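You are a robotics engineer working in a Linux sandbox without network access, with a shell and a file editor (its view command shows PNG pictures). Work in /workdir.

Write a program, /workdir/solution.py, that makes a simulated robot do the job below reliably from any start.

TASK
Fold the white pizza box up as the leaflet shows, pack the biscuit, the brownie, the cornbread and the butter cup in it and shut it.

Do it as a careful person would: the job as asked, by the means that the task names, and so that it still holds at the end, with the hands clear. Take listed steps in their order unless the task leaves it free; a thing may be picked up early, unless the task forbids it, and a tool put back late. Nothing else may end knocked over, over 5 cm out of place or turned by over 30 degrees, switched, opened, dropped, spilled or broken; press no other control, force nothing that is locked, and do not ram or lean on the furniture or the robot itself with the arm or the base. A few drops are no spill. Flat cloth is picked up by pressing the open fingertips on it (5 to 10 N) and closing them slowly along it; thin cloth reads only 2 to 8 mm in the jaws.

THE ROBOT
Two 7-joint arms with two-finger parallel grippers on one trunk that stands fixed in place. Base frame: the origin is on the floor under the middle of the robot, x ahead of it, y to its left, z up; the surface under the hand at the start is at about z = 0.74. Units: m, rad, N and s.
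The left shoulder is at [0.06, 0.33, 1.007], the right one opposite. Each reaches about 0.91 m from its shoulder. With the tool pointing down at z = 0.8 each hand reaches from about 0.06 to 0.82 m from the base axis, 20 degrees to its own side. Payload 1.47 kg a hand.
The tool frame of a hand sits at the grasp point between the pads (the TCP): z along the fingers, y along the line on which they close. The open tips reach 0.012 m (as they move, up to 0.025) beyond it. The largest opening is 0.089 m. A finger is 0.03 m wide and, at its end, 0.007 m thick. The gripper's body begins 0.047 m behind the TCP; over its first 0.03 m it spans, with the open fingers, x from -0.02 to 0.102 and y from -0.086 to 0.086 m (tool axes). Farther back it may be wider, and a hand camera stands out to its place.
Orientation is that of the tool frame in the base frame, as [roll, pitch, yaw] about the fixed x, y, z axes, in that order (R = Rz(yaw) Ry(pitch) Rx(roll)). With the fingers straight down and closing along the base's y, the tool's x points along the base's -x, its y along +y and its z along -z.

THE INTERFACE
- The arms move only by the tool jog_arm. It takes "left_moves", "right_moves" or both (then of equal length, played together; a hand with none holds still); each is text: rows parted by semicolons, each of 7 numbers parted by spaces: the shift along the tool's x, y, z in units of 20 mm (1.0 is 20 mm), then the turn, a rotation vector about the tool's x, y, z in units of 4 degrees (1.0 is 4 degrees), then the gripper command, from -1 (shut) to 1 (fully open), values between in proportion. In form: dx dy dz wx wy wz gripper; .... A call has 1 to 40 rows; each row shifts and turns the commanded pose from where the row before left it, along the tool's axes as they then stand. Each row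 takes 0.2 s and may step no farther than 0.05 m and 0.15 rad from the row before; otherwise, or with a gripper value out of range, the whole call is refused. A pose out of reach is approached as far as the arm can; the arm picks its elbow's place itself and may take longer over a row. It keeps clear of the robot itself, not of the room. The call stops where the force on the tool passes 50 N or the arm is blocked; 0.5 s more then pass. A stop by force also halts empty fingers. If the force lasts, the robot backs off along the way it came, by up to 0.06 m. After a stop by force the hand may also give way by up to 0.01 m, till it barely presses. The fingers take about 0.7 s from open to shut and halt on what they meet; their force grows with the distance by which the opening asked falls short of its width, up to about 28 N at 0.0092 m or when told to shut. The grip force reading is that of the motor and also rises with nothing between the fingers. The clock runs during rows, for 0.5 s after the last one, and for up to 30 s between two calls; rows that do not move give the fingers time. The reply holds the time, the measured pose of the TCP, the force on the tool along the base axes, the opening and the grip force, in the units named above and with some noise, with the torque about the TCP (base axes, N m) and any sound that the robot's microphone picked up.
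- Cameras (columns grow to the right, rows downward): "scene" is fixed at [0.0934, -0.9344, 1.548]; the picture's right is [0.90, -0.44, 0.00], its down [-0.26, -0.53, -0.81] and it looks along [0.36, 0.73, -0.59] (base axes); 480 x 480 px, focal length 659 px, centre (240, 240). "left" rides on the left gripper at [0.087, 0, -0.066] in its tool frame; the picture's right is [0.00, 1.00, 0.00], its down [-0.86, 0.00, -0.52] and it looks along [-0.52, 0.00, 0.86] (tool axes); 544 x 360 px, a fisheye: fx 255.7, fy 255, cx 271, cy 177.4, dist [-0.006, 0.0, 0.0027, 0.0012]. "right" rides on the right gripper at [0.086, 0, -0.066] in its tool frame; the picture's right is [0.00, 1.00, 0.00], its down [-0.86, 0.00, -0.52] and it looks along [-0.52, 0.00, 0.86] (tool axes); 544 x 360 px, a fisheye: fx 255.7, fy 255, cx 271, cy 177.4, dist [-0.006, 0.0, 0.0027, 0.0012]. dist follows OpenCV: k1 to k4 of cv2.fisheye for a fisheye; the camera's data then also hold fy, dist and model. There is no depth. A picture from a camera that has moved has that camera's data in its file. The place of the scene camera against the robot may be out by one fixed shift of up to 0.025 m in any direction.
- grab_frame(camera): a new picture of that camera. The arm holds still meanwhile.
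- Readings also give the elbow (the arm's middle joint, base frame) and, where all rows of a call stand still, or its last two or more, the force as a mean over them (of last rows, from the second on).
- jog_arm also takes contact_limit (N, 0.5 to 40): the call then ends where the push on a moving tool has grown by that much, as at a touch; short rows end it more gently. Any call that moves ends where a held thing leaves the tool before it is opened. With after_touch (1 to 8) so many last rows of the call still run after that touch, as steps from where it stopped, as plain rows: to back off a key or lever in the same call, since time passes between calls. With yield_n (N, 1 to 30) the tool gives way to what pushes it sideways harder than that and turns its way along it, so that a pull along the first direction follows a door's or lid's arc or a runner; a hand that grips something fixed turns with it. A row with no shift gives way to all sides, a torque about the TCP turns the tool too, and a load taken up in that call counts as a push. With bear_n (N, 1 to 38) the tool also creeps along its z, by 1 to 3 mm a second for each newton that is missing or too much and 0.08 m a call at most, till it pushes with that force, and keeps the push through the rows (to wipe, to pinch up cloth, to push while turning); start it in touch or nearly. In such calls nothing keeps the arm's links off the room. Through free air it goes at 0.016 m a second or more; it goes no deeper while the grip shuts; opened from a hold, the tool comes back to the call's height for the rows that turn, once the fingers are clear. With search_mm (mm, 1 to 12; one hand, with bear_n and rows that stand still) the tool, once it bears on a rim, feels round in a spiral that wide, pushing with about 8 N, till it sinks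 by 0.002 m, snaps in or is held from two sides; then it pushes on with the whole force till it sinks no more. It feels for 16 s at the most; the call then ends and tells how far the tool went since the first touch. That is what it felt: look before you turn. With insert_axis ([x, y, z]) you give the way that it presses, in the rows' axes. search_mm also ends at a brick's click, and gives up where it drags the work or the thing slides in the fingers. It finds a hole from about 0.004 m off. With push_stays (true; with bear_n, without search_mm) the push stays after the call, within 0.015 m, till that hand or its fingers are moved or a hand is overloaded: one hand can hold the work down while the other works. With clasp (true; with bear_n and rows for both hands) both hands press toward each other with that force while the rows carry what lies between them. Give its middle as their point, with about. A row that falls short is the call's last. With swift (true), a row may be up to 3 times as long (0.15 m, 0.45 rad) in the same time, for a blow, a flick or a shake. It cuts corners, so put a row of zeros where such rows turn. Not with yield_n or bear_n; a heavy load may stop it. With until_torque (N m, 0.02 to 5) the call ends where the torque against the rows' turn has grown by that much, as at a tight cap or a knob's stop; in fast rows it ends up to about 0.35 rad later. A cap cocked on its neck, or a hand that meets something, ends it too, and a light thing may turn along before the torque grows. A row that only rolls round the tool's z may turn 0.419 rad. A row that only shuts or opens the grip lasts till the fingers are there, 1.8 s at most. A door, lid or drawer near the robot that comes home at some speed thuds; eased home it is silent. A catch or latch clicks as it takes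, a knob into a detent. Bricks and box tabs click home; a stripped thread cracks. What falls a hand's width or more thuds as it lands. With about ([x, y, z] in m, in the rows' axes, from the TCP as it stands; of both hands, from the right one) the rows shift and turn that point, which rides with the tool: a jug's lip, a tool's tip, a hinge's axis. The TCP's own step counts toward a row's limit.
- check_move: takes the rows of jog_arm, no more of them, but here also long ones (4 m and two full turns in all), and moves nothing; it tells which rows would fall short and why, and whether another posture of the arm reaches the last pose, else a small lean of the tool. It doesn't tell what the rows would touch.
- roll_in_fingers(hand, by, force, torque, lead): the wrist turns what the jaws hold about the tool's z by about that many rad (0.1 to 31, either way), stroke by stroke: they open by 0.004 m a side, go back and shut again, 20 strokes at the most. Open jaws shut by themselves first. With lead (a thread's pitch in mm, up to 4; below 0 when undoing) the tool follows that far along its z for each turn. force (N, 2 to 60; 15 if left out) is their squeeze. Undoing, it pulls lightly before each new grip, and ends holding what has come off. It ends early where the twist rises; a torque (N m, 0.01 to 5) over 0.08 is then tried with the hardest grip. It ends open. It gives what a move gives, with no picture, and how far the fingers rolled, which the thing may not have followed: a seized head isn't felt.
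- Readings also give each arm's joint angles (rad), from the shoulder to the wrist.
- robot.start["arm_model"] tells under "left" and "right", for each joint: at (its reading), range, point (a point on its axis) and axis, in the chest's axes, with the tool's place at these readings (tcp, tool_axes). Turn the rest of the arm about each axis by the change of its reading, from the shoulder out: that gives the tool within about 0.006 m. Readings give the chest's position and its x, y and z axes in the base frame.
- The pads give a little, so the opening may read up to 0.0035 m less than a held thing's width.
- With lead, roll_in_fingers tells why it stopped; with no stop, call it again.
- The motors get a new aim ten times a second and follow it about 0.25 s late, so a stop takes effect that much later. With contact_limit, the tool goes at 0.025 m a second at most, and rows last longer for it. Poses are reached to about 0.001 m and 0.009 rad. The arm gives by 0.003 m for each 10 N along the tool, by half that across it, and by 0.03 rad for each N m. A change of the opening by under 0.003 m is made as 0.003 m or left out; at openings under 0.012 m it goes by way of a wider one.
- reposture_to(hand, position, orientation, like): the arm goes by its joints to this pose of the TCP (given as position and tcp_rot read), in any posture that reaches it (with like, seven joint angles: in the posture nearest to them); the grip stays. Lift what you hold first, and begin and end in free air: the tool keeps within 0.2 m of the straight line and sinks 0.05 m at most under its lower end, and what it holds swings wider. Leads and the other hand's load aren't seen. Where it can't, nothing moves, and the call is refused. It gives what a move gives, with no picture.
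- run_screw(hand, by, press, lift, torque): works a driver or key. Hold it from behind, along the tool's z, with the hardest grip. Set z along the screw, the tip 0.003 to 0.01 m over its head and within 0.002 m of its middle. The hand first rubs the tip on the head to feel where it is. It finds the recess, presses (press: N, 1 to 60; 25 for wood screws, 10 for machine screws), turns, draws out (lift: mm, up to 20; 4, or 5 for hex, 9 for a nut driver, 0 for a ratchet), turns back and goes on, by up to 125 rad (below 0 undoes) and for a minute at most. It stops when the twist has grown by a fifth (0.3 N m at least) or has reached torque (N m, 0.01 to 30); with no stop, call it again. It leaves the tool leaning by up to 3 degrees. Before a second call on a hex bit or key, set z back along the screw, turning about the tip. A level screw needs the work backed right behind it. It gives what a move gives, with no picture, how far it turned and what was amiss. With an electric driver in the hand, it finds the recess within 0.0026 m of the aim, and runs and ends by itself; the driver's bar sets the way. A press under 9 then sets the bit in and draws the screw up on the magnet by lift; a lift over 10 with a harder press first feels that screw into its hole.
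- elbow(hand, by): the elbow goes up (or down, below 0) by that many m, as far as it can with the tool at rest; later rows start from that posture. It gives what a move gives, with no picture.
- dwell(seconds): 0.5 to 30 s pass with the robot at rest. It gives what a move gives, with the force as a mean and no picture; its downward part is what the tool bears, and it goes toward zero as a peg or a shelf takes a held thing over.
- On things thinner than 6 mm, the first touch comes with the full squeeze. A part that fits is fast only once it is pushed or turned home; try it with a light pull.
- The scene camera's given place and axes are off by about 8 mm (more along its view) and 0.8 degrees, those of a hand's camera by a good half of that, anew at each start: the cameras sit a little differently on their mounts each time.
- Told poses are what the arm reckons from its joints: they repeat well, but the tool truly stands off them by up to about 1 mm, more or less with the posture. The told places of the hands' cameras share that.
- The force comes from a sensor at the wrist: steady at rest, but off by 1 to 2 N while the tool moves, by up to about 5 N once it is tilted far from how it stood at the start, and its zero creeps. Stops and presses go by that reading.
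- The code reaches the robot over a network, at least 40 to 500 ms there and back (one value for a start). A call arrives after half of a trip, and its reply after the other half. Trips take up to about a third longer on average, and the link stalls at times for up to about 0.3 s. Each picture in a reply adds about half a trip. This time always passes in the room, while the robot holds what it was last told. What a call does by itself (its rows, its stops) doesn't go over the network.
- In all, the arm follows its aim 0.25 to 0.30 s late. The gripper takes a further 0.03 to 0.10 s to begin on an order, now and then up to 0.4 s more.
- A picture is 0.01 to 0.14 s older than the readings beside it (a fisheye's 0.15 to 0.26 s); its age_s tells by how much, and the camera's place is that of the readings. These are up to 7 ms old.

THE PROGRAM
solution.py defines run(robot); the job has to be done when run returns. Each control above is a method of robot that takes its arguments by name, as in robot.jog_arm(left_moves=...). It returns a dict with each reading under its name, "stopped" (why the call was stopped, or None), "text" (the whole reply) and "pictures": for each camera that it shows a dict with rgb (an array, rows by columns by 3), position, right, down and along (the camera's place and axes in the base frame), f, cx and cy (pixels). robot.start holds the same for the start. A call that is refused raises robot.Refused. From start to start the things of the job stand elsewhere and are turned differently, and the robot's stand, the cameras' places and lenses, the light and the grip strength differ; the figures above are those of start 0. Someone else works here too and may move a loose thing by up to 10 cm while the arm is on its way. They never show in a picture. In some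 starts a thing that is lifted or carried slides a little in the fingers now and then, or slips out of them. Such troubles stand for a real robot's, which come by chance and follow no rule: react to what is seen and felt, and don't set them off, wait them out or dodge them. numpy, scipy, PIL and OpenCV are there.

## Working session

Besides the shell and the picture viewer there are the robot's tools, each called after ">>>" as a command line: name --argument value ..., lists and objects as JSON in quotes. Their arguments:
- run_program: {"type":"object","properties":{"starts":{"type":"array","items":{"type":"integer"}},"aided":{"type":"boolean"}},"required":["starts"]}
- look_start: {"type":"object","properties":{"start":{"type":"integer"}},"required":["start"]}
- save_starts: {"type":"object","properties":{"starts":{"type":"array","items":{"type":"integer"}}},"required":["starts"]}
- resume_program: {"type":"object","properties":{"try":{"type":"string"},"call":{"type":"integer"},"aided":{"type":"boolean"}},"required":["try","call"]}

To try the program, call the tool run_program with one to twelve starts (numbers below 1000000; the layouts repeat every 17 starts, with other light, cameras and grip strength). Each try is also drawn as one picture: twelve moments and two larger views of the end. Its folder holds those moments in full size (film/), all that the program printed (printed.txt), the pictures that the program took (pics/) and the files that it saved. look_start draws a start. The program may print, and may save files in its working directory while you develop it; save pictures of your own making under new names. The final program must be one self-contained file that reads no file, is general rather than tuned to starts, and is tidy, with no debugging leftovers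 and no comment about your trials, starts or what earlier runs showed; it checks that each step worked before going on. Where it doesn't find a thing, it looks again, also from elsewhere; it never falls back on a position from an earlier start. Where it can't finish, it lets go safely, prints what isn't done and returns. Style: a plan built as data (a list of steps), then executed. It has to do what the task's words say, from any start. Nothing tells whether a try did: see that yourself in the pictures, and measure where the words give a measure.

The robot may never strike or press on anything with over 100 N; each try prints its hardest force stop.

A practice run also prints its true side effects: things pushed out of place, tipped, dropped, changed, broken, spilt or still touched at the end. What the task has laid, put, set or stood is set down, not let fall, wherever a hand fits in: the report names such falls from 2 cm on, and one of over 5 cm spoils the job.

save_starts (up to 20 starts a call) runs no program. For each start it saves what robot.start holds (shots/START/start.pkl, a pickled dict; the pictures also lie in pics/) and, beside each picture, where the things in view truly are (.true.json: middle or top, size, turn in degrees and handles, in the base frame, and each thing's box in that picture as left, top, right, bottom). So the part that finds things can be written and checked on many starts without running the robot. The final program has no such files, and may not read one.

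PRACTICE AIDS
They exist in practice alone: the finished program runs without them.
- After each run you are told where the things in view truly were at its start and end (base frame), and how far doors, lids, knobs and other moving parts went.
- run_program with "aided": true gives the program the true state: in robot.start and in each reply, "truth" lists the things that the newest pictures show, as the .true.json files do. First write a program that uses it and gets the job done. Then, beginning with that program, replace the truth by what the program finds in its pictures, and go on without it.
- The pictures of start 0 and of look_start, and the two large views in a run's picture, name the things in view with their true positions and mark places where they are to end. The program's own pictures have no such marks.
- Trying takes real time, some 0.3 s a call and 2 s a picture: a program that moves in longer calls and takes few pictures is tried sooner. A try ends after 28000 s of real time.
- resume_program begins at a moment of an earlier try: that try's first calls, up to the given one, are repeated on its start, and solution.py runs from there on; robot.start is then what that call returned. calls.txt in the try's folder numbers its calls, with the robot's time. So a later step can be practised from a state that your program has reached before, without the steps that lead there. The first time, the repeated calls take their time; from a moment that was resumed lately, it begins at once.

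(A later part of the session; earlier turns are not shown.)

```bash
cd /workdir && ls && wc -l src/*.py && cat src/a_head.py src/b_box.py
```

```text
dev
lg.sh
mk.sh
pics
runs
shots
solution.py
src
start0
tmp
   94 src/a_head.py
  143 src/b_box.py
   89 src/c2_things.py
  163 src/c_see.py
  358 src/d_arm.py
  387 src/e_tray.py
  338 src/f_lid.py
   89 src/g_run.py
 1661 total
"""Fold the pizza box up, pack the four foods in it and shut it.

Lengths are in mm, angles in degrees and forces in N. Most places are given in the box's own frame:
the origin lies on the table under the middle of the box's floor, x runs from the near side wall to
the far one, y from the back wall to the front wall and z up.
"""
import re
from typing import Callable, NamedTuple, Optional

import cv2
import numpy as np
from scipy.ndimage import map_coordinates
from scipy.optimize import least_squares
from scipy.spatial import cKDTree
from scipy.spatial.transform import Rotation

X, Y, Z = np.eye(3)
NEAR, FAR = -1, 1
BACK, FRONT = -1, 1
TABLE = 740.0


class Failed(Exception):
    """A step did not have the effect that it should have."""


# ---------------------------------------------------------------------------------------- geometry

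def first(items):
    return items[0]


def cos(angle):
    return np.cos(np.radians(angle))


def sin(angle):
    return np.sin(np.radians(angle))


def heading(vector):
    return np.degrees(np.arctan2(vector[1], vector[0]))


def wrap(angle, period=360):
    return (angle + period / 2) % period - period / 2


def unit(vector):
    return vector / np.linalg.norm(vector, axis=-1, keepdims=True)


def dot(vectors, others):
    return (vectors * others).sum(-1)


def point(x, y, z):
    return np.array([x, y, z], float)


def rot(axis, angle):
    return Rotation.from_rotvec(axis * np.radians(angle)).as_matrix()


def placed(points, place):
    """Points of a thing in the base frame, for one place (x, y, yaw) on the table or for many."""
    x, y, yaw = np.moveaxis(np.asarray(place, float), -1, 0)[..., None]
    u, v, z = np.moveaxis(points, -1, 0)
    parts = x + u * cos(yaw) - v * sin(yaw), y + u * sin(yaw) + v * cos(yaw), TABLE + z
    return np.stack(np.broadcast_arrays(*parts), -1)


def local(points, place):
    """Points of the base frame in the frame of a thing at this place."""
    return (points - point(place[0], place[1], TABLE)) @ rot(Z, place[2])


def grid(middle, reach, step):
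    """Places round a middle one, so far out and so finely spaced in x, y and yaw."""
    axes = [m + s * np.arange(-(r // s), r // s + 1) for m, r, s in zip(middle, reach, step)]
    return np.stack(np.meshgrid(*axes), -1).reshape(-1, 3)


def lattice(low, high, spacing):
    """Points that fill the block between two corners."""
    axes = [np.linspace(a, b, int(np.ceil(abs(b - a) / spacing)) + 1) for a, b in zip(low, high)]
    return np.stack(np.meshgrid(*axes), -1).reshape(-1, 3)


def circle(radius, z):
    angles = np.arange(0, 360, 10)
    return np.column_stack([radius * cos(angles), radius * sin(angles), np.full(len(angles), z)])


# ----------------------------------------------------------------------------------------- the box

HALF_CARD = 1.4
HALF_WIDTH, HALF_DEPTH, WALL = 91.0, 96.5, 48.0
LID_HALF_WIDTH, LID_LENGTH = 87.0, 183.5


class Panel:
    """One convex piece of the flat blank, creased to its parent."""

    def __init__(self, parent, outward, corners):
        corners = np.array([(u, v, HALF_CARD) for u, v in corners])
        self.corners = corners[np.argsort(heading((corners - corners.mean(0)).T))]
        self.sides = np.roll(self.corners, -1, 0) - self.corners
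        self.parent = parent
        self.axis = np.cross(outward, Z)
        self.pivot = corners[np.argmin(corners @ outward)]
        counts = np.round(np.linalg.norm(self.sides, axis=1) / 7).astype(int)
        self.along = np.repeat(unit(self.sides), counts, 0)
        self.outward = np.cross(self.along, Z)
        self.rim = np.array([corner + side * (i + 0.5) / count
                             for corner, side, count in zip(self.corners, self.sides, counts)
                             for i in range(count)])
        face = lattice(corners.min(0), corners.max(0), 9)
        self.face = np.vstack([self.rim, face[self.covers(face)]])

    def covers(self, points):
        return (np.cross(self.sides, points[:, None] - self.corners)[..., 2] > 0).all(1)


def cut_blank():
    def across(parent, outward, *corners):
        return Panel(parent, outward, [(side * u, v) for u, v in corners for side in (NEAR, FAR)])

    panels = {
        "floor": across(None, Y, (91.5, -96.5), (91.5, 96.5)),
        "front": across("floor", Y, (91.5, 96.5), (91.5, 145)),
        "ledge": across("front", Y, (88.5, 145), (88.5, 152)),
        "inner": across("ledge", Y, (88, 152), (86, 196.7)),
        "back": across("floor", -Y, (91.5, -96.5), (91.5, -145)),
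        "lid": across("back", -Y, (87.5, -145), (87.5, -328)),
        "flap": across("lid", -Y, (82, -328), (70.5, -367)),
    }
    wall = (91.5, -93), (139, -93), (139, 93), (91.5, 93)
    wing = (87.5, -150), (103, -158), (117, -176.5), (126.5, -194.5), (126.5, -305.5), (87.5, -320.5)
    tab = (32, 196.7), (69, 196.7), (66, 199.7), (35, 199.7)
    for side in NEAR, FAR:
        panels["side", side] = Panel("floor", side * X, np.multiply(wall, (side, 1)))
        panels["wing", side] = Panel("lid", side * X, np.multiply(wing, (side, 1)))
        panels["tab", side] = Panel("inner", Y, np.multiply(tab, (side, 1)))
        for end, length in (BACK, 148.7), (FRONT, 152.6):
            ear = (94.7, 93), (137.2, 93), (137.2, length - 19), (127, length), (94.7, length)
            panels["ear", side, end] = Panel(("side", side), end * Y, np.multiply(ear, (side, end)))
    return panels


BLANK = cut_blank()


def both(kind, angle, *end):
    """The same fold for the near and the far panel of a kind."""
    return {(kind, side, *end): angle for side in (NEAR, FAR)}


def panel_frames(folds):
    """For each panel the turn and shift that take it from the flat blank to where it is folded."""
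    frames = {None: (np.eye(3), np.zeros(3))}
    for name, panel in BLANK.items():
        turn, shift = frames[panel.parent]
        fold = rot(panel.axis, folds.get(name, 0))
        frames[name] = turn @ fold, shift + turn @ (panel.pivot - fold @ panel.pivot)
        yield (panel, *frames[name])


def box_surface(folds, names=BLANK):
    return np.vstack([panel.face @ turn.T + shift
                      for name, (panel, turn, shift) in zip(BLANK, panel_frames(folds)) if name in names])


def name_creases():
    """For each rim point the crease that it lies on, or None where the card is cut."""
    creases = []
    for name, panel in BLANK.items():
        found = [None] * len(panel.rim)
        for other_name, other in BLANK.items():
            for i in np.flatnonzero(other.covers(panel.rim + panel.outward)):
                found[i] = name if other_name == panel.parent else other_name
        creases += found
    return creases


RIM_CREASES = 2 * name_creases()
RIM_IS_CUT = np.array([name is None for name in RIM_CREASES])
RIM_IS_OUTSIDE = np.repeat([False, True], len(RIM_CREASES) // 2)


def box_rims(folds):
    """Points on the rims of the inside and the outside, and the ways along, out of and off each face."""
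    rims = [np.broadcast_arrays(panel.rim @ turn.T + shift, panel.along @ turn.T,
                                panel.outward @ turn.T, turn[:, 2] * face)
            for face in (1, -1) for panel, turn, shift in panel_frames(folds)]
    points, along, outward, normal = np.concatenate(rims, 1)
    return points + HALF_CARD * (normal + outward * ~RIM_IS_CUT[:, None]), along, outward, normal


def behind_card(points, eye, folds):
    hidden = np.zeros(len(points), bool)
    for panel, turn, shift in panel_frames(folds):
        start, rays = (eye - shift) @ turn, (points - eye) @ turn
        share = (HALF_CARD - start[2]) / rays[:, 2]
        hidden |= (share > 0) & (share < 1) & panel.covers(start + rays * share[:, None])
    return hidden


# --------------------------------------------------------------------------------------- the hands

def tip_length(opening):
    """How far the fingertips stand beyond the TCP; they swing on an arc."""
    return np.sqrt(55.0 ** 2 - (opening / 2 - 9) ** 2) - 30.04


def hand_blocks(opening):
    """Corners of the body, camera, wrist, fingers and knuckles, from the fingertips in tool axes."""
    half, knuckle = opening / 2, 49 + 0.42 * opening
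    blocks = [((-32, -52, -71), (32, 52, -170)), ((70, -20, -73), (102, 20, -110)),
              ((-62, -20, -105), (85, 20, -150)), ((-48, -48, -175), (48, 48, -300))]
    for side in -1, 1:
        blocks += [((-15, side * half, 0), (15, side * (half + 7), -10)),
                   ((-15, side * half, -10), (15, side * (half + 13), -55)),
                   ((-15, side * half, -58), (15, side * knuckle, -80))]
    return np.array(blocks, float)


def hand_points(opening):
    return np.vstack([lattice(low, high, max(abs(high - low).min() / 2, 13))
                      for low, high in hand_blocks(opening)])


def behind_hand(points, eye, tip, turn, opening):
    start, rays = (eye - tip) @ turn, (points - eye) @ turn
    shares = (hand_blocks(opening) - start) / rays[:, None, None]
    enter, leave = shares.min(2).max(2), shares.max(2).min(2)
    return ((0 < enter) & (enter < np.minimum(leave, 1))).any(1)
```

```bash
cd /workdir && cat src/d_arm.py
```

```text
# ---------------------------------------------------------------------------------------- the arms

JOINT_STIFFNESS = np.array([900, 800, 700, 750, 350, 350, 300])
FULL_OPENING = 88.8
WRIST_RANGE = 245, 622
LEANS = sorted(range(-12, 31, 2), key=abs)


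class Pose(NamedTuple):
    """A hand's pose in the box's frame; a turn or opening that is left out stays as it is.

    tip is the point midway between the fingertips, push the force that they should exert there.
    """
    tip: np.ndarray
    turn: Optional[np.ndarray] = None
    opening: Optional[float] = None
    push: Optional[np.ndarray] = None

    def moved(self, shift):
        return self._replace(tip=self.tip + shift)


def down(azimuth, lean=0, toward=0):
    """Fingers down with the camera out at this azimuth, and the wrist leaning toward another."""
    return rot(rot(Z, toward) @ Y, lean) @ rot(Z, azimuth) @ np.diag([1.0, -1, -1])


class Arm:
    """One arm: where it was last sent, what it feels and how to move it."""

    def __init__(self, rig, name, side):
        self.rig, self.name, self.side = rig, name, side
        self.model = rig.readings["arm_model"][name]
        self.shoulder = point(60, 330 * side, 1007)
        self.mount = np.zeros(7)
        self.opening = min(self.width, FULL_OPENING)
        self.pressing = self.pinching = self.load = None
        self.settle()

    def reading(self, name):
        return np.array(self.rig.readings[f"{self.name}_{name}"], float)

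    @property
    def width(self):
        return 1000 * self.reading("gripper_width")

    @property
    def force(self):
        return self.reading("wrist_force") @ self.rig.axes

    @property
    def measured(self):
        turn = Rotation.from_euler("xyz", self.reading("tcp_rot")).as_matrix()
        return 1000 * self.reading("position"), turn

    def pose_of(self, position, turn):
        tip = local(position + turn[:, 2] * tip_length(self.opening), self.rig.box.place)
        return Pose(tip, self.rig.axes.T @ turn, self.opening)

    @property
    def pose(self):
        return self.pose_of(*self.sent)

    @property
    def tip(self):
        """Where the fingertips are measured to be."""
        return self.pose_of(*self.measured).tip

    @property
    def parked(self):
        return self.rig.upright(point(430, 400 * self.side, TABLE + 270), 0)

    def settle(self):
        """Count further moves from the measured pose."""
        self.sent = self.measured
        self.aim = self.sent[1]

    def bearing(self, tip):
        """How far this place is from the shoulder's axis, and in which direction."""
        way = (tip - local(self.shoulder, self.rig.box.place))[:2]
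        return np.linalg.norm(way), heading(way)

    def strain(self, pose, place):
        """By how much this pose is out of the wrist's easy range, with the box at this place or these."""
        ends = placed(pose.tip - np.outer([269, 270], pose.turn[:, 2]), place)
        way, axis = self.shoulder - ends[..., 0, :], ends[..., 1, :] - ends[..., 0, :]
        along = (way * axis).sum(-1)
        stretch = np.hypot(along, np.sqrt((way * way).sum(-1) - along ** 2) - 76)
        return abs(stretch - np.clip(stretch, *WRIST_RANGE))

    def least_lean(self, way_at, leans=LEANS):
        """The first of these leans at which the poses that go with it are within easy reach."""
        return min(leans, key=lambda lean: max(self.strain(pose, self.rig.box.place) for pose in way_at(lean)))

    def within_reach(self, pose):
        """This pose, drawn toward the shoulder as far as the arm needs it."""
        inward = -rot(Z, self.bearing(pose.tip)[1]) @ X
        return min((pose.moved(way * inward) for way in range(0, 160, 10)),
                   key=lambda nearer: self.strain(nearer, self.rig.box.place))

    def give(self, push):
        """The shift and turn (base frame) by which the aim must lead the hand to push so hard."""
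        model = self.model
        turn, shift, pivots, axes = np.eye(3), np.zeros(3), [], []
        for pivot, axis, angle in zip(np.array(model["point"]), unit(np.array(model["axis"])),
                                      self.reading("joint angles") - model["at"]):
            pivots.append(turn @ pivot + shift)
            axes.append(turn @ axis)
            joint = rot(axis, np.degrees(angle))
            turn, shift = turn @ joint, shift + turn @ (pivot - joint @ pivot)
        tip = model["tcp"] + np.array(model["tool_axes"][2]) * tip_length(self.opening) / 1000
        levers = np.cross(axes, turn @ tip + shift - pivots)
        angles = levers @ self.rig.axes @ push / JOINT_STIFFNESS
        return 1000 * angles @ levers, Rotation.from_rotvec(angles @ axes).as_matrix()

    def rows(self, way, step=30, swing=7.5, count=None):
        """The TCP's poses and the openings, row by row, along these poses."""
        (position, turn), opening, rows = self.sent, self.opening, []
        for pose in way:
            self.aim = self.aim if pose.turn is None else self.rig.axes @ pose.turn
            opening = opening if pose.opening is None else pose.opening
            lead, tilt = (0, np.eye(3)) if pose.push is None else self.give(pose.push)
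            new_turn = tilt @ self.aim
            tip = placed(pose.tip, self.rig.box.place)[0] + lead
            shift = tip - new_turn[:, 2] * tip_length(opening) - position
            spin = Rotation.from_matrix(turn.T @ new_turn).as_rotvec()
            parts = count or int(max(np.linalg.norm(shift) / step,
                                     np.degrees(np.linalg.norm(spin)) / swing)) + 1
            rows += [(position + shift * k, turn @ Rotation.from_rotvec(spin * k).as_matrix(), opening)
                     for k in np.arange(1, parts + 1) / parts]
            position, turn = position + shift, new_turn
        return rows

    def words(self, rows):
        lines = []
        for position, turn, self.opening in rows:
            shift = (position - self.sent[0]) @ self.sent[1]
            spin = np.degrees(Rotation.from_matrix(self.sent[1].T @ turn).as_rotvec())
            numbers = *shift / 20, *spin / 4, 2 * self.opening / FULL_OPENING - 1
            lines.append(" ".join(f"{number:.5f}" for number in numbers))
            self.sent = position, turn
        return ";".join(lines)

    def move(self, *way, step=30, swing=7.5, **options):
        return self.rig.play({self: self.rows(way, step, swing)}, **options)

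    def stay(self, rows, **options):
        return self.rig.play({self: [(*self.sent, self.opening)] * rows}, **options)

    def touches(self, pose, limit=4, step=5):
        """Feel toward this pose, and tell whether something was met."""
        return bool(self.move(pose, step=step, contact_limit=limit)["stopped"])

    def ease_to(self, pose):
        if self.touches(pose):
            raise Failed(f"the {self.name} hand met something on its way")

    def travel(self, pose, height):
        """Rise to this height, cross over with the wrist turning the way it can, and come down."""
        now = self.pose
        ends = []
        for tip, turn, *_ in now, pose:
            axis = np.cross(turn[:, 2], Z) + 1e-12
            lean = unit(axis) * np.arccos(np.clip(-turn[2, 2], -1, 1))
            outward = self.bearing(tip - 250 * turn[:, 2])[1]
            azimuth = heading(Rotation.from_rotvec(-lean).apply(turn[:, 0]))
            ends.append([*tip[:2], max(tip[2], height), *lean, outward + wrap(azimuth - outward)])
        way = [Pose(row[:3], Rotation.from_rotvec(row[3:6]).as_matrix() @ down(row[6]), pose.opening)
               for row in np.linspace(*ends, 5)]
        rise = now.moved(np.clip(height - now.tip[2], 0, 65) * Z)
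        self.move(rise, *[self.within_reach(via) if via.tip[2] > 110 else via for via in way], pose)
        self.settle()

    def unwind(self, pose):
        """Go to this pose by the joints, into the posture with the elbow up and the wrist untwisted."""
        position, turn, _ = self.rows([pose])[-1]
        outward = heading(position - self.shoulder)
        roll = wrap(heading(turn[:, 0]) - outward)
        like = np.radians([-self.side * outward, 0, 0, 110, 0, 70, self.side * roll])
        self.rig.call("reposture_to", hand=self.name, position=list(position / 1000), like=list(like),
                      orientation=list(Rotation.from_matrix(turn).as_euler("xyz")))
        self.settle()

    def look(self):
        reply = self.rig.call("grab_frame", camera=self.name)
        hands = [(position + turn[:, 2] * tip_length(arm.width), turn, arm.width)
                 for arm in self.rig.arms for position, turn in [arm.measured]]
        return View(reply["pictures"][self.name], self.mount, hands)

    def press(self, poses, height):
        """Hold the box down on the table with the shut fingertips, in the easiest of these poses."""
        if self.pressing is poses:
            return
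        pose = min(poses, key=lambda pose: self.strain(pose, self.rig.box.place))
        self.release()
        self.travel(pose.moved(30 * Z), height)
        if not self.touches(pose.moved(-4 * Z), 3, 3) or self.tip[2] > 18:
            raise Failed("the floor of the box was not where it was seen")
        self.pressing = poses
        way = unit(self.give(-Z)[0] * [0.65, 0.65, 1]) @ self.sent[1]
        self.stay(10, bear_n=28, push_stays=True, insert_axis=list(way))

    def pinch(self, name, thickest=5):
        """Shut the jaws on the card that stands between them, and wait till they have stopped."""
        tip, width = self.pose.tip, np.inf
        self.pinching = name
        self.move(Pose(tip, opening=min(self.opening, thickest + 9)))
        while width - self.width > 0.4:
            width = self.width + (self.opening > 0)
            self.move(*[Pose(tip, opening=0)] * 3)
        self.check_pinch(thickest)

    def check_pinch(self, thickest=5):
        SAY(f"pinch {self.width:.1f}", self)
        if not 1.2 < self.width < thickest:
            raise Failed(f"the {self.pinching} does not lie flat between the fingers")

    def lost_load(self):
        """Whether the food that was gripped is now neither felt nor seen between the fingers."""
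        if not self.load or self.reading("grasp_force") > 0.5:
            return False
        food, pose = self.load
        view = self.look()
        top = (0.85 * food.top - [0, 0, pose.tip[2] + 2]) @ down(0) + [0, 0, tip_length(self.opening)]
        tints = view.tint_at(view.project(top @ self.measured[1].T + self.measured[0]))
        if self.reading("grasp_force") < 0.5 and np.mean(tints @ food.edge_tint > 0.45) < 0.3:
            self.load = None
        return not self.load

    def set_down(self, pose):
        """Carry the food to this pose, stand it there and draw the fingers back."""
        self.travel(pose.moved(68 * Z), pose.tip[2] + 68)
        self.rig.locate(self, slack=7)
        self.move(pose.moved(10 * Z), step=15)
        if self.lost_load():
            raise Failed("the food slipped out of the fingers")
        self.move(pose, step=2.5)
        self.load = None
        opened = pose._replace(opening=self.opening + 9)
        self.move(opened, opened, opened)
        self.draw_back(25, 8)

    def draw_back(self, way=55, step=20):
        self.move(self.pose.moved(-way * self.pose.turn[:, 2]), step=step)

    def release(self):
        """Put back what the hand carries, or stop pressing or pinching, and draw the fingers back."""
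        if self.load:
            self.set_down(self.load[1])
        if self.pressing:
            self.pressing = None
            self.settle()
            relief = self.give(max(self.force[2], 0) * Z)[0] @ self.rig.axes * [0.65, 0.65, 1]
            self.move(Pose(self.tip + relief), Pose(self.tip + relief + 15 * Z), step=4)
            self.settle()
        if self.pinching:
            self.pinching = None
            opened = self.pose._replace(opening=30)
            self.move(opened, opened)
            self.draw_back()


class Rig:
    """The robot with its two arms, and what it knows of the things on the table."""

    def __init__(self, robot):
        self.robot = robot
        self.readings = dict(robot.start)
        self.box = Box(np.zeros(3), {})
        self.first_place = self.fixtures = self.free_spots = None
        self.foods, self.clicks = {}, 0
        self.left, self.right = self.arms = Arm(self, "left", 1), Arm(self, "right", -1)

    @property
    def axes(self):
        return rot(Z, self.box.place[2])

    def upright(self, spot, azimuth):
        """The pose of shut fingers that point down, from a spot and an azimuth in the base frame."""
        return Pose(local(spot, self.box.place), self.axes.T @ down(azimuth), 0)

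    def call(self, control, **arguments):
        try:
            reply = getattr(self.robot, control)(**arguments)
        except self.robot.Refused as refusal:
            for arm in self.arms:
                arm.settle()
            raise Failed(f"{control} was refused: {refusal}") from refusal
        self.readings.update(reply)
        self.clicks += "".join(re.findall("heard:.*", reply["text"])).count("click")
        return reply

    def wait(self, seconds):
        self.call("dwell", seconds=seconds)

    def play(self, rows, **options):
        """Play the rows of one arm or of both. Card that springs off a finger does not end them."""
        done, total = 0, min(len(some) for some in rows.values())
        while done < total:
            moves = {f"{arm.name}_moves": arm.words(some[done:done + 40]) for arm, some in rows.items()}
            reply = self.call("jog_arm", **moves, **options)
            short = "out of reach" in reply["text"]
            if not (reply["stopped"] or short):
                done += 40
                continue
            left_tool = "left the tool" in reply["text"]
            if left_tool and not any(arm.lost_load() for arm in rows):
                for arm in rows:
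                    arm.sent = arm.measured
                done += int(re.search(r"in row (\d+)", reply["text"])[1]) - 1
                continue
            for arm in rows:
                arm.settle()
            if short or left_tool or "contact_limit" not in options:
                raise Failed(f"a move fell short: {reply['stopped'] or 'out of reach'}")
            break
        return reply

    def move_both(self, left_way, right_way, count):
        self.play({self.left: self.left.rows(left_way, count=count),
                   self.right: self.right.rows(right_way, count=count)})

    def locate(self, *arms, loose=(), slack=0):
        """Find the box anew from where these hands are, and the angles of the loose creases.

        A box that is seen within the slack of its last place is taken not to have moved.
        """
        views, found = [arm.look() for arm in arms], []
        for reach in 0.03 if any(arm.pinching for arm in self.arms) else 8, 28, 108:
            box = Box(self.box.place, self.box.folds)
            box.search(views, reach, 4)
            box.search(views, min(reach, 8), 2)
            for name in loose:
                box.search_fold(views, name, range(-2, 97))
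            share = box.fit(views, play=min(reach, 4))
            found.append((share - reach / 1000, box))
            if share > 0.55:
                break
        share, box = max(found, key=first)
        place, folds = self.box.place, dict(self.box.folds) #DEV
        if share < 0.3:
            LOG(self, views, place, folds, share, len(found))
            raise Failed("the box is not to be seen")
        if np.linalg.norm((box.place - self.box.place) * (1, 1, 2)) > slack:
            self.box.place = box.place
        self.box.folds.update({name: box.folds[name] for name in loose})
        LOG(self, views, place, folds, share, len(found))

    def obstacles(self, without=None, box=False):
        """The leaflet, the clutter, the foods and, if asked for, the box as a tree of points."""
        parts = [placed(food.top * [1, 1, k], place) for food in FOODS for k in (0.1, 1)
                 for place in [self.foods[food.name]] if food is not without]
        if box:
            points = box_surface(self.box.folds)
            parts.append(placed(points[points[:, 2] > 5], self.box.place))
        return cKDTree(np.vstack([self.fixtures, *parts]))
```

```bash
cd /workdir && cat src/e_tray.py
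```

```text
# ----------------------------------------------------------------------------------- looking round

SURVEY_SPOTS = {"right": [(50, -110, 210, 10), (0, -230, 190, -80), (-90, -110, 60, -80), (90, -150, 70, 15),
                          (-60, -170, 90, 90)],
                "left": [(-50, 170, 190, 70), (-90, 130, 55, 75), (-120, 110, 55, -10), (-40, 170, 80, -100)]}
OVERVIEW = {"left": Pose(point(-40, 190, 175), down(70, 22, 80), 0), "right": Pose(point(0, -200, 175), down(-70, 22, -80), 0)}


def park(arm):
    arm.release()
    if np.linalg.norm(arm.pose.tip - arm.parked.tip) > 30:
        arm.travel(arm.parked, 200)


def look_over(rig, arm):
    """Take this hand off the box and up to where it sees all of it."""
    arm.release()
    arm.travel(arm.within_reach(OVERVIEW[arm.name]), 100)
    rig.locate(arm)


def check_fold(rig, name, before, after):
    """Fail unless two views from one spot differ where this panel lay or where it should stand."""
    box, exposure, changes = rig.box, np.median(after.light - before.light), []
    for angle in 0, box.folds[name]:
        points = placed(box_surface({**box.folds, name: angle}, [name]), box.place)
        change = after.light_at(after.project(points)) - before.light_at(before.project(points))
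        changes.append(np.mean(abs(change - exposure) > 0.08))
    SAY(f"changed {np.array(changes) * 100}")
    if max(changes) < 0.4:
        box.folds[name] = 0
        raise Failed("the crease is still flat")


def search_table(rig, foods):
    """Look for these foods from one place after another, till each has been seen."""
    missing = list(foods)
    for shift in (-60, 290), (-180, 260), (30, 330), (-80, 120), (-60, 420), (-200, 100), (40, 180):
        spot = point(*np.minimum(rig.first_place[:2] + shift, (620, 420)), TABLE + 190)
        rig.left.travel(rig.upright(spot, 75), 190)
        view = rig.left.look()
        for food in missing:
            rig.foods[food.name] = find_food(view, food, rig.first_place + 150 * Y, 520)
        missing = [food for food in missing if rig.foods[food.name] is None]
        if not missing:
            return
    raise Failed(f"the {missing[0].name} is not to be seen")


def survey(rig):
    """Find the blank, learn from it how the cameras sit, and find the leaflet and the foods."""
    box, left, right = rig.box, rig.left, rig.right
    for spot in None, (520, -250), (500, 0), (620, -120):
        if spot:
            right.unwind(rig.upright(point(*spot, TABLE + 280), 0))
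        mounts = left.mount, right.mount = np.zeros((2, 7))
        views = [left.look(), right.look()]
        box.search_flat(views, (550, -130, 0), (220, 300, 60))
        if box.fit(views, mounts) > 0.58:
            break
    else:
        raise Failed("the blank is not to be seen")
    middle = point(np.clip(box.place[0], 490, 600), box.place[1], TABLE)
    for arm in rig.arms:
        arm.move(Pose(arm.pose.tip, opening=0))
        arm.unwind(arm.parked)
    for arm in right, left:
        for *spot, azimuth in SURVEY_SPOTS[arm.name]:
            arm.travel(rig.upright(middle + spot, azimuth), spot[2])
            views.append(arm.look())
        if arm is right:
            park(arm)
    share = box.fit(views, mounts)
    LOG(rig, views, box.place, {}, share, 0)
    if share < 0.6:
        raise Failed("the views of the blank do not agree")
    leaflet = find_leaflet(views, box.place)
    if leaflet is None:
        raise Failed("the leaflet is not to be seen")
    rig.first_place = box.place
    rig.fixtures = np.vstack([placed(LEAFLET, leaflet), find_clutter(views[2], box.place)])
    search_table(rig, FOODS)
    on_table = np.array([box.place, *rig.foods.values()]) * [1, 1, 0]
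    rig.free_spots = lattice(on_table.min(0), on_table.max(0), 30) + TABLE * Z


def crowding(obstacles, points, place, gap):
    """A cost that grows as these points of the box's frame come nearer to an obstacle than the gap."""
    distances = obstacles.query(placed(points, place), distance_upper_bound=gap)[0]
    return (gap - distances.min(-1, initial=gap)) ** 2


def hand_at(pose):
    return pose.tip + hand_points(pose.opening) @ pose.turn.T


# -------------------------------------------------------------------------------- folding the tray

SIDE_PRESS = {NEAR: [Pose(point(40, -22, 0), down(-10, 30, -toward), 0) for toward in range(90, 141, 10)],
              FAR: [Pose(point(-30, 20, 0), down(10, 30, toward), 0) for toward in range(90, 141, 10)]}
FLOOR_PRESS = [Pose(point(0, -28, 0), down(-10, 25, -100), 0)]
SIDE_PINCH = Pose(point(-HALF_WIDTH, -35, 14), down(90, 20, -90), 45)
FRONT_SPOTS = -50, 50, 0
FRONT_RAISED = {"front": 47, **both("side", 70), **both("ear", 70, FRONT)}
FRONT_ROLLED = {"front": 90, "ledge": 82, "inner": 98, **both("side", 89), **both("ear", 90, FRONT)}


class Lift(NamedTuple):
    """How two fingertips raise the free edge of a flat panel.

    Both push the edge toward its crease. One rolls up and takes the edge along by friction, then
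    the other, still on the table, takes it over on its flank and carries it up the arc.
    """
    crease: np.ndarray
    inward: np.ndarray
    azimuth: float
    length: float
    opening: float
    push: float
    support: tuple
    top: float

    def edge(self, angle):
        return self.crease + self.length * (sin(angle) * Z - cos(angle) * self.inward)

    def pose(self, angle, finger, swivel, roll=0, flank=0, lean=0, push=0):
        across = np.cross(Z, self.inward)
        aside = finger * (self.opening / 2 + 3) * across
        turn = rot(across, -lean) @ rot(Z, swivel) @ rot(self.inward, roll)
        force = push * self.push * self.inward + np.interp(angle, *self.support) * Z
        tip = self.edge(angle) + aside - turn @ (15 * self.inward + aside + flank * Z)
        return Pose(tip, turn @ down(self.azimuth), self.opening, force if push else None)

    @property
    def start(self):
        return self.pose(0, 1, -5).moved(-7 * self.inward)

    def way(self, lean):
        first = np.degrees(6 / self.length)
        roll = np.degrees(5.4 / (self.opening + 6))
        way = [self.pose(first * k, 1, -5, roll * k, push=1) for k in (1 / 3, 2 / 3, 1)]
        way.append(self.pose(first, 1, 0, roll, push=1))
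        for angle in np.linspace(first, self.top, 13):
            way.append(self.pose(angle, -1, np.interp(angle / first, (2, 3), (5, 0)),
                                 np.interp(angle / first, (1, 2), (roll, 0)), 5.4,
                                 min(lean, (angle - first) * self.length / 39),
                                 np.interp(angle, (first, 15, 25, 45), (1, 1.25, 1.25, 0.8))))
        return way


def side_lift(side):
    return Lift(point(side * HALF_WIDTH, 5 - 25 * side, 0), -side * X, 0, WALL, 40, 9,
                ((0, 8, 15, 45), (-1.5, 1.5, 2.5, 1.5)), 45)


def front_lift(u):
    return Lift(point(u, HALF_DEPTH, 0), -Y, -90, 102 if u else 98.5, 20, 8.5,
                ((0, 5, 15, 45), (-1.5, 0.5, 1.5, 1)), 70)


def lift_edge(rig, arm, lift, lean):
    arm.travel(lift.start.moved(32 * Z), 90)
    arm.ease_to(lift.start.moved(5 * Z))
    table = max(arm.tip[2], -0.7) if arm.touches(lift.start.moved(-4 * Z), 2.5, 2.5) else 0.5
    offset = table * Z
    arm.move(lift.start.moved(offset + 0.5 * Z), lift.pose(0, 1, -5).moved(offset), step=3.5)
    for share in 0.6, 1, 1:
        arm.move(*[lift.pose(0, 1, -5, push=share).moved(offset)] * 3, step=3.5, swing=2.5)
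        missing = share * lift.push + arm.force @ lift.inward
        SAY("push", arm)
        offset = offset + np.clip(missing / 2.2, -3, 2.5) * lift.inward
    way = [pose.moved(offset) for pose in lift.way(lean)]
    for part in way[:3], way[3:5], way[5:8], way[8:11], way[11:]:
        arm.move(*part, step=3.5, swing=2.5)
        SAY("walk", arm)
    if -arm.force @ lift.inward < 0.8:
        raise Failed("the edge slipped off the fingers")


def side_pose(side, angle, lean, push=0):
    """The fingertips' leading corner on the outside of a side wall that stands at this angle."""
    lift = side_lift(side)
    along = sin(angle) * Z - cos(angle) * lift.inward
    outward = -sin(angle) * lift.inward - cos(angle) * Z
    turn = rot(np.cross(Z, lift.inward), -lean)
    touch = 47.5 * along - 5 * turn @ Z if angle < 90 - lean else 41 * along
    tip = lift.crease + HALF_CARD * (Z + outward) + touch - 15.3 * turn @ lift.inward
    opening = np.interp(angle, (45, 90), (lift.opening, 0)) if push else 0
    return Pose(tip, turn @ down(0), opening, -push * outward)


def hold_down(rig, holder, poses):
    """One hand presses on the floor; the other looks where the box lies before and after."""
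    other = rig.left if holder is rig.right else rig.right
    if holder.pressing is not poses:
        look_over(rig, other)
        holder.press(poses, 90)
        rig.locate(other)


def fold_side(rig, side):
    """One hand holds the floor down; the other raises the wall and bends it well past upright."""
    arm, holder = rig.arms[::-side]
    lift = side_lift(side)
    hold_down(rig, holder, SIDE_PRESS[side])
    lean = np.clip((700 - arm.bearing(lift.start.tip)[0]) / 5, 0, 15) if side == FAR else 15
    before = arm.look()
    lift_edge(rig, arm, lift, lean)
    arm.move(*[side_pose(side, angle, lean, 3) for angle in np.linspace(55, 140, 10)])
    rig.box.folds["side", side] = 77
    rig.wait(6)
    SAY("peak", arm)
    arm.move(*[side_pose(side, angle, lean) for angle in (120, 100, 80, 62)])
    look_over(rig, arm)
    check_fold(rig, ("side", side), before, arm.look())


def plan_shift(rig, work, obstacles):
    """The place for the box that leaves the hands most reach and room for this work, and its cost."""
    box = rig.box
    places = np.vstack([box.place, grid(rig.first_place + 10 * Y, (80, 70, 27), (10, 10, 3))])
    shifts, card = places - box.place, box_surface(box.folds)[::4]
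    effort = np.linalg.norm(shifts * (1, 1, 4), axis=1)
    costs = 0.05 * effort + (effort > 0) + np.maximum(abs(places[:, 2]) - 25, 0)
    for share, gap in (0.5, 10), (1, 14):
        costs += 3 * crowding(obstacles, card, box.place + share * shifts, gap)
    parts = [costs.copy()] #DEV
    for name, poses in work:
        costs += np.min([getattr(rig, name).strain(pose, places) + crowding(obstacles, low, places, 16) / 2
                         for pose in poses for points in [hand_at(pose)]
                         for low in [points[points[:, 2] < 115]]], 0)
        parts.append(costs - np.sum(parts, 0)) #DEV
    SAY(f"shift {shifts[costs.argmin()]} {np.array(parts)[:, costs.argmin()].round() if costs.min() > 14 else ''}")
    return costs.min(), places[costs.argmin()]


def shift_box(rig, work):
    """Slide the box by its near wall to the best place for the coming work."""
    box, left, right = rig.box, rig.left, rig.right
    _, goal = plan_shift(rig, work, rig.obstacles())
    way = np.linalg.norm((goal - box.place) * (1, 1, 4))
    if not way:
        return
    hold_near_side(rig)
    grip = right.pose
    box.place = goal
    rig.move_both([left.within_reach(OVERVIEW["left"])], [grip], int(way / 5) + 4)
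    right.check_pinch(9)
    right.release()
    rig.locate(left)
    if np.linalg.norm((goal - box.place) * (1, 1, 4)) > 25:
        raise Failed("the box did not follow the hand")


def hold_near_side(rig):
    if rig.right.pinching == "near side":
        return
    rig.right.release()
    if rig.right.pose.tip[1] > 20:
        park(rig.right)
    look_over(rig, rig.left)
    rig.right.travel(SIDE_PINCH.moved(point(-7, 0, 50)), 80)
    rig.right.ease_to(SIDE_PINCH.moved(point(-7, 0, 3)))
    rig.right.move(SIDE_PINCH._replace(opening=24), step=4)
    rig.right.pinch("near side", 9)


def ear_pose(side, end, lean, angle=0, gap=25):
    """The shut fingers beside the outside of an ear that stands at this angle."""
    outward = side * cos(angle) * X + end * sin(angle) * Y
    along = end * cos(angle) * Y - side * sin(angle) * X
    turn = down(60 * end, lean, 180)
    thickness = np.max([(15, 6.3, 0), (8, 12.5, 0)] @ abs(outward @ turn))
    gap += HALF_CARD + thickness + 40 * max(turn[:, 2] @ outward, 0)
    return Pose(point(side * HALF_WIDTH, end * 93, 10) + 38 * along + gap * outward, turn, 0)


def ear_way(side, end, peak, lean):
    """From a lookout over an ear down beside it, round to the peak angle, back and up again."""
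    lookout = Pose(point(60 * side - 45, 115 * end, 80), down(60 * end, lean, 180), 0)
    start = ear_pose(side, end, lean)
    angles = *np.linspace(0, peak, 12), *np.linspace(peak - 20, 45, 5)
    sweep = [ear_pose(side, end, lean, angle, 0) for angle in angles]
    return [lookout, start.moved(60 * Z), start, *sweep, sweep[-1].moved(60 * Z), lookout]


def fold_ear(rig, side, end, peak):
    """One hand holds the floor down; the other sweeps the ear in, so far that it stays as needed."""
    arm, holder = rig.arms[::end]
    hold_down(rig, holder, FLOOR_PRESS if end == FRONT else SIDE_PRESS[FAR])
    lean = arm.least_lean(lambda lean: ear_way(side, end, peak, lean))
    lookout, above, start, *way = ear_way(side, end, peak, lean)
    arm.travel(lookout, 80)
    before = arm.look()
    arm.move(above)
    arm.ease_to(start)
    arm.move(*way[:12], step=14)
    rig.box.folds["ear", side, end] = 0.55 * peak
    rig.wait(2)
    SAY(f"ear {lean}", arm)
    arm.move(*way[12:])
    check_fold(rig, ("ear", side, end), before, arm.look())


def raise_front(rig):
    left, obstacles = rig.left, rig.obstacles()
    hold_down(rig, rig.right, FLOOR_PRESS)

    def cost(u):
        start = front_lift(u).start
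        return left.strain(start, rig.box.place) + crowding(obstacles, hand_at(start), rig.box.place, 12)

    u, before = min(FRONT_SPOTS, key=cost), left.look()
    lift_edge(rig, left, front_lift(u), 15)
    left.move(*[Pose(point(u, HALF_DEPTH + 97 * cos(angle) + 14, 97 * sin(angle) - 14), down(-90, 15, 100))
                for angle in (75, 85, 93)])
    rig.box.folds.update(FRONT_RAISED)
    rig.wait(5)
    SAY("up", left)
    left.move(left.pose.moved(75 * Y))
    look_over(rig, left)
    check_fold(rig, "front", before, left.look())


ROLL_U = 10


def roll_pose(v, z, lean, opening=0, push=0, ease=0):
    """The left hand over the front wall with its inner finger here; ease leans it to the near side."""
    turn = rot(X, -lean)
    tip = point(ROLL_U, v, z) + turn @ point(0, opening / 2, 15 * sin(ease))
    return Pose(tip, turn @ down(0, ease, 180), opening, -push * Z)


def roll_front(rig):
    """Bend the front wall's upper half over the ears and down, and squeeze it against them."""
    left = rig.left
    hold_near_side(rig)
    ease = left.least_lean(lambda ease: [roll_pose(53, 16, 0, 44, 0, ease)], range(0, 17, 2))

    def poses(*rows):
        return [roll_pose(*row, ease=ease) for row in rows]

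    left.travel(*poses((190, 100, 15)), 110)
    left.move(*poses((190, 52, 15), (165, 55, 15), (145, 66, 15), (120, 78, 15), (97, 84, 15),
                     (82, 78, 20, 0, 3), (70, 68, 22, 0, 4), (64, 58, 22, 0, 5)), step=10)
    left.move(*poses((64, 50, 15, 0, 5)), step=4)
    rig.wait(3)
    SAY(f"level ease {ease}", left)
    left.move(*poses((66, 62, 20), (73, 72, 20)), step=6)
    left.move(*poses(*[(73, 72, 20, opening) for opening in (14, 24, 34, 44)]))
    left.move(*poses((67, 66, 25, 44, 2), (62, 56, 25, 44, 3), (59, 44, 22, 44, 5), (56, 34, 18, 44, 5)),
              step=3)
    SAY("b", left)
    if left.force[2] > 18:
        raise Failed("the inner wall jams on an ear")
    left.move(*poses((54, 24, 8, 44, 3), (53, 16, 0, 44, 3), (53, 7, 0, 44)), step=5)
    SAY("down", left)
    left.move(*poses((72, 6, 0, 26)))
    left.move(*poses((93, 4.5, 0)) * 5)
    left.pinch("rolled wall", 13)
    rig.box.folds.update(FRONT_ROLLED)
    left.release()


def ledge_pose(u, z, lean, opening=0):
    return Pose(point(u, 92.5, z + 15 * sin(lean)), down(0, lean, 180), opening)


def seat_tabs(rig):
    """Press on the rolled wall, at one spot after another, till both its tabs have clicked home."""
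    left = rig.left
    hold_near_side(rig)
    for u, push in (ROLL_U, 20), (50, 24), (0, 34):
        top = ledge_pose(u, 52, left.least_lean(lambda lean: [ledge_pose(u, 70, lean)])).moved(-1.5 * Y)
        left.travel(top.moved(14 * Z), 66)
        if not left.touches(top.moved(-7 * Z), 4, 4):
            raise Failed("the front wall is not under the fingers")
        left.move(Pose(left.tip, push=-push * Z), step=2)
        SAY("seat", left)
        left.move(top.moved(18 * Z))
        if rig.clicks >= 2:
            return
    if not rig.clicks:
        raise Failed("no tab has clicked")
```

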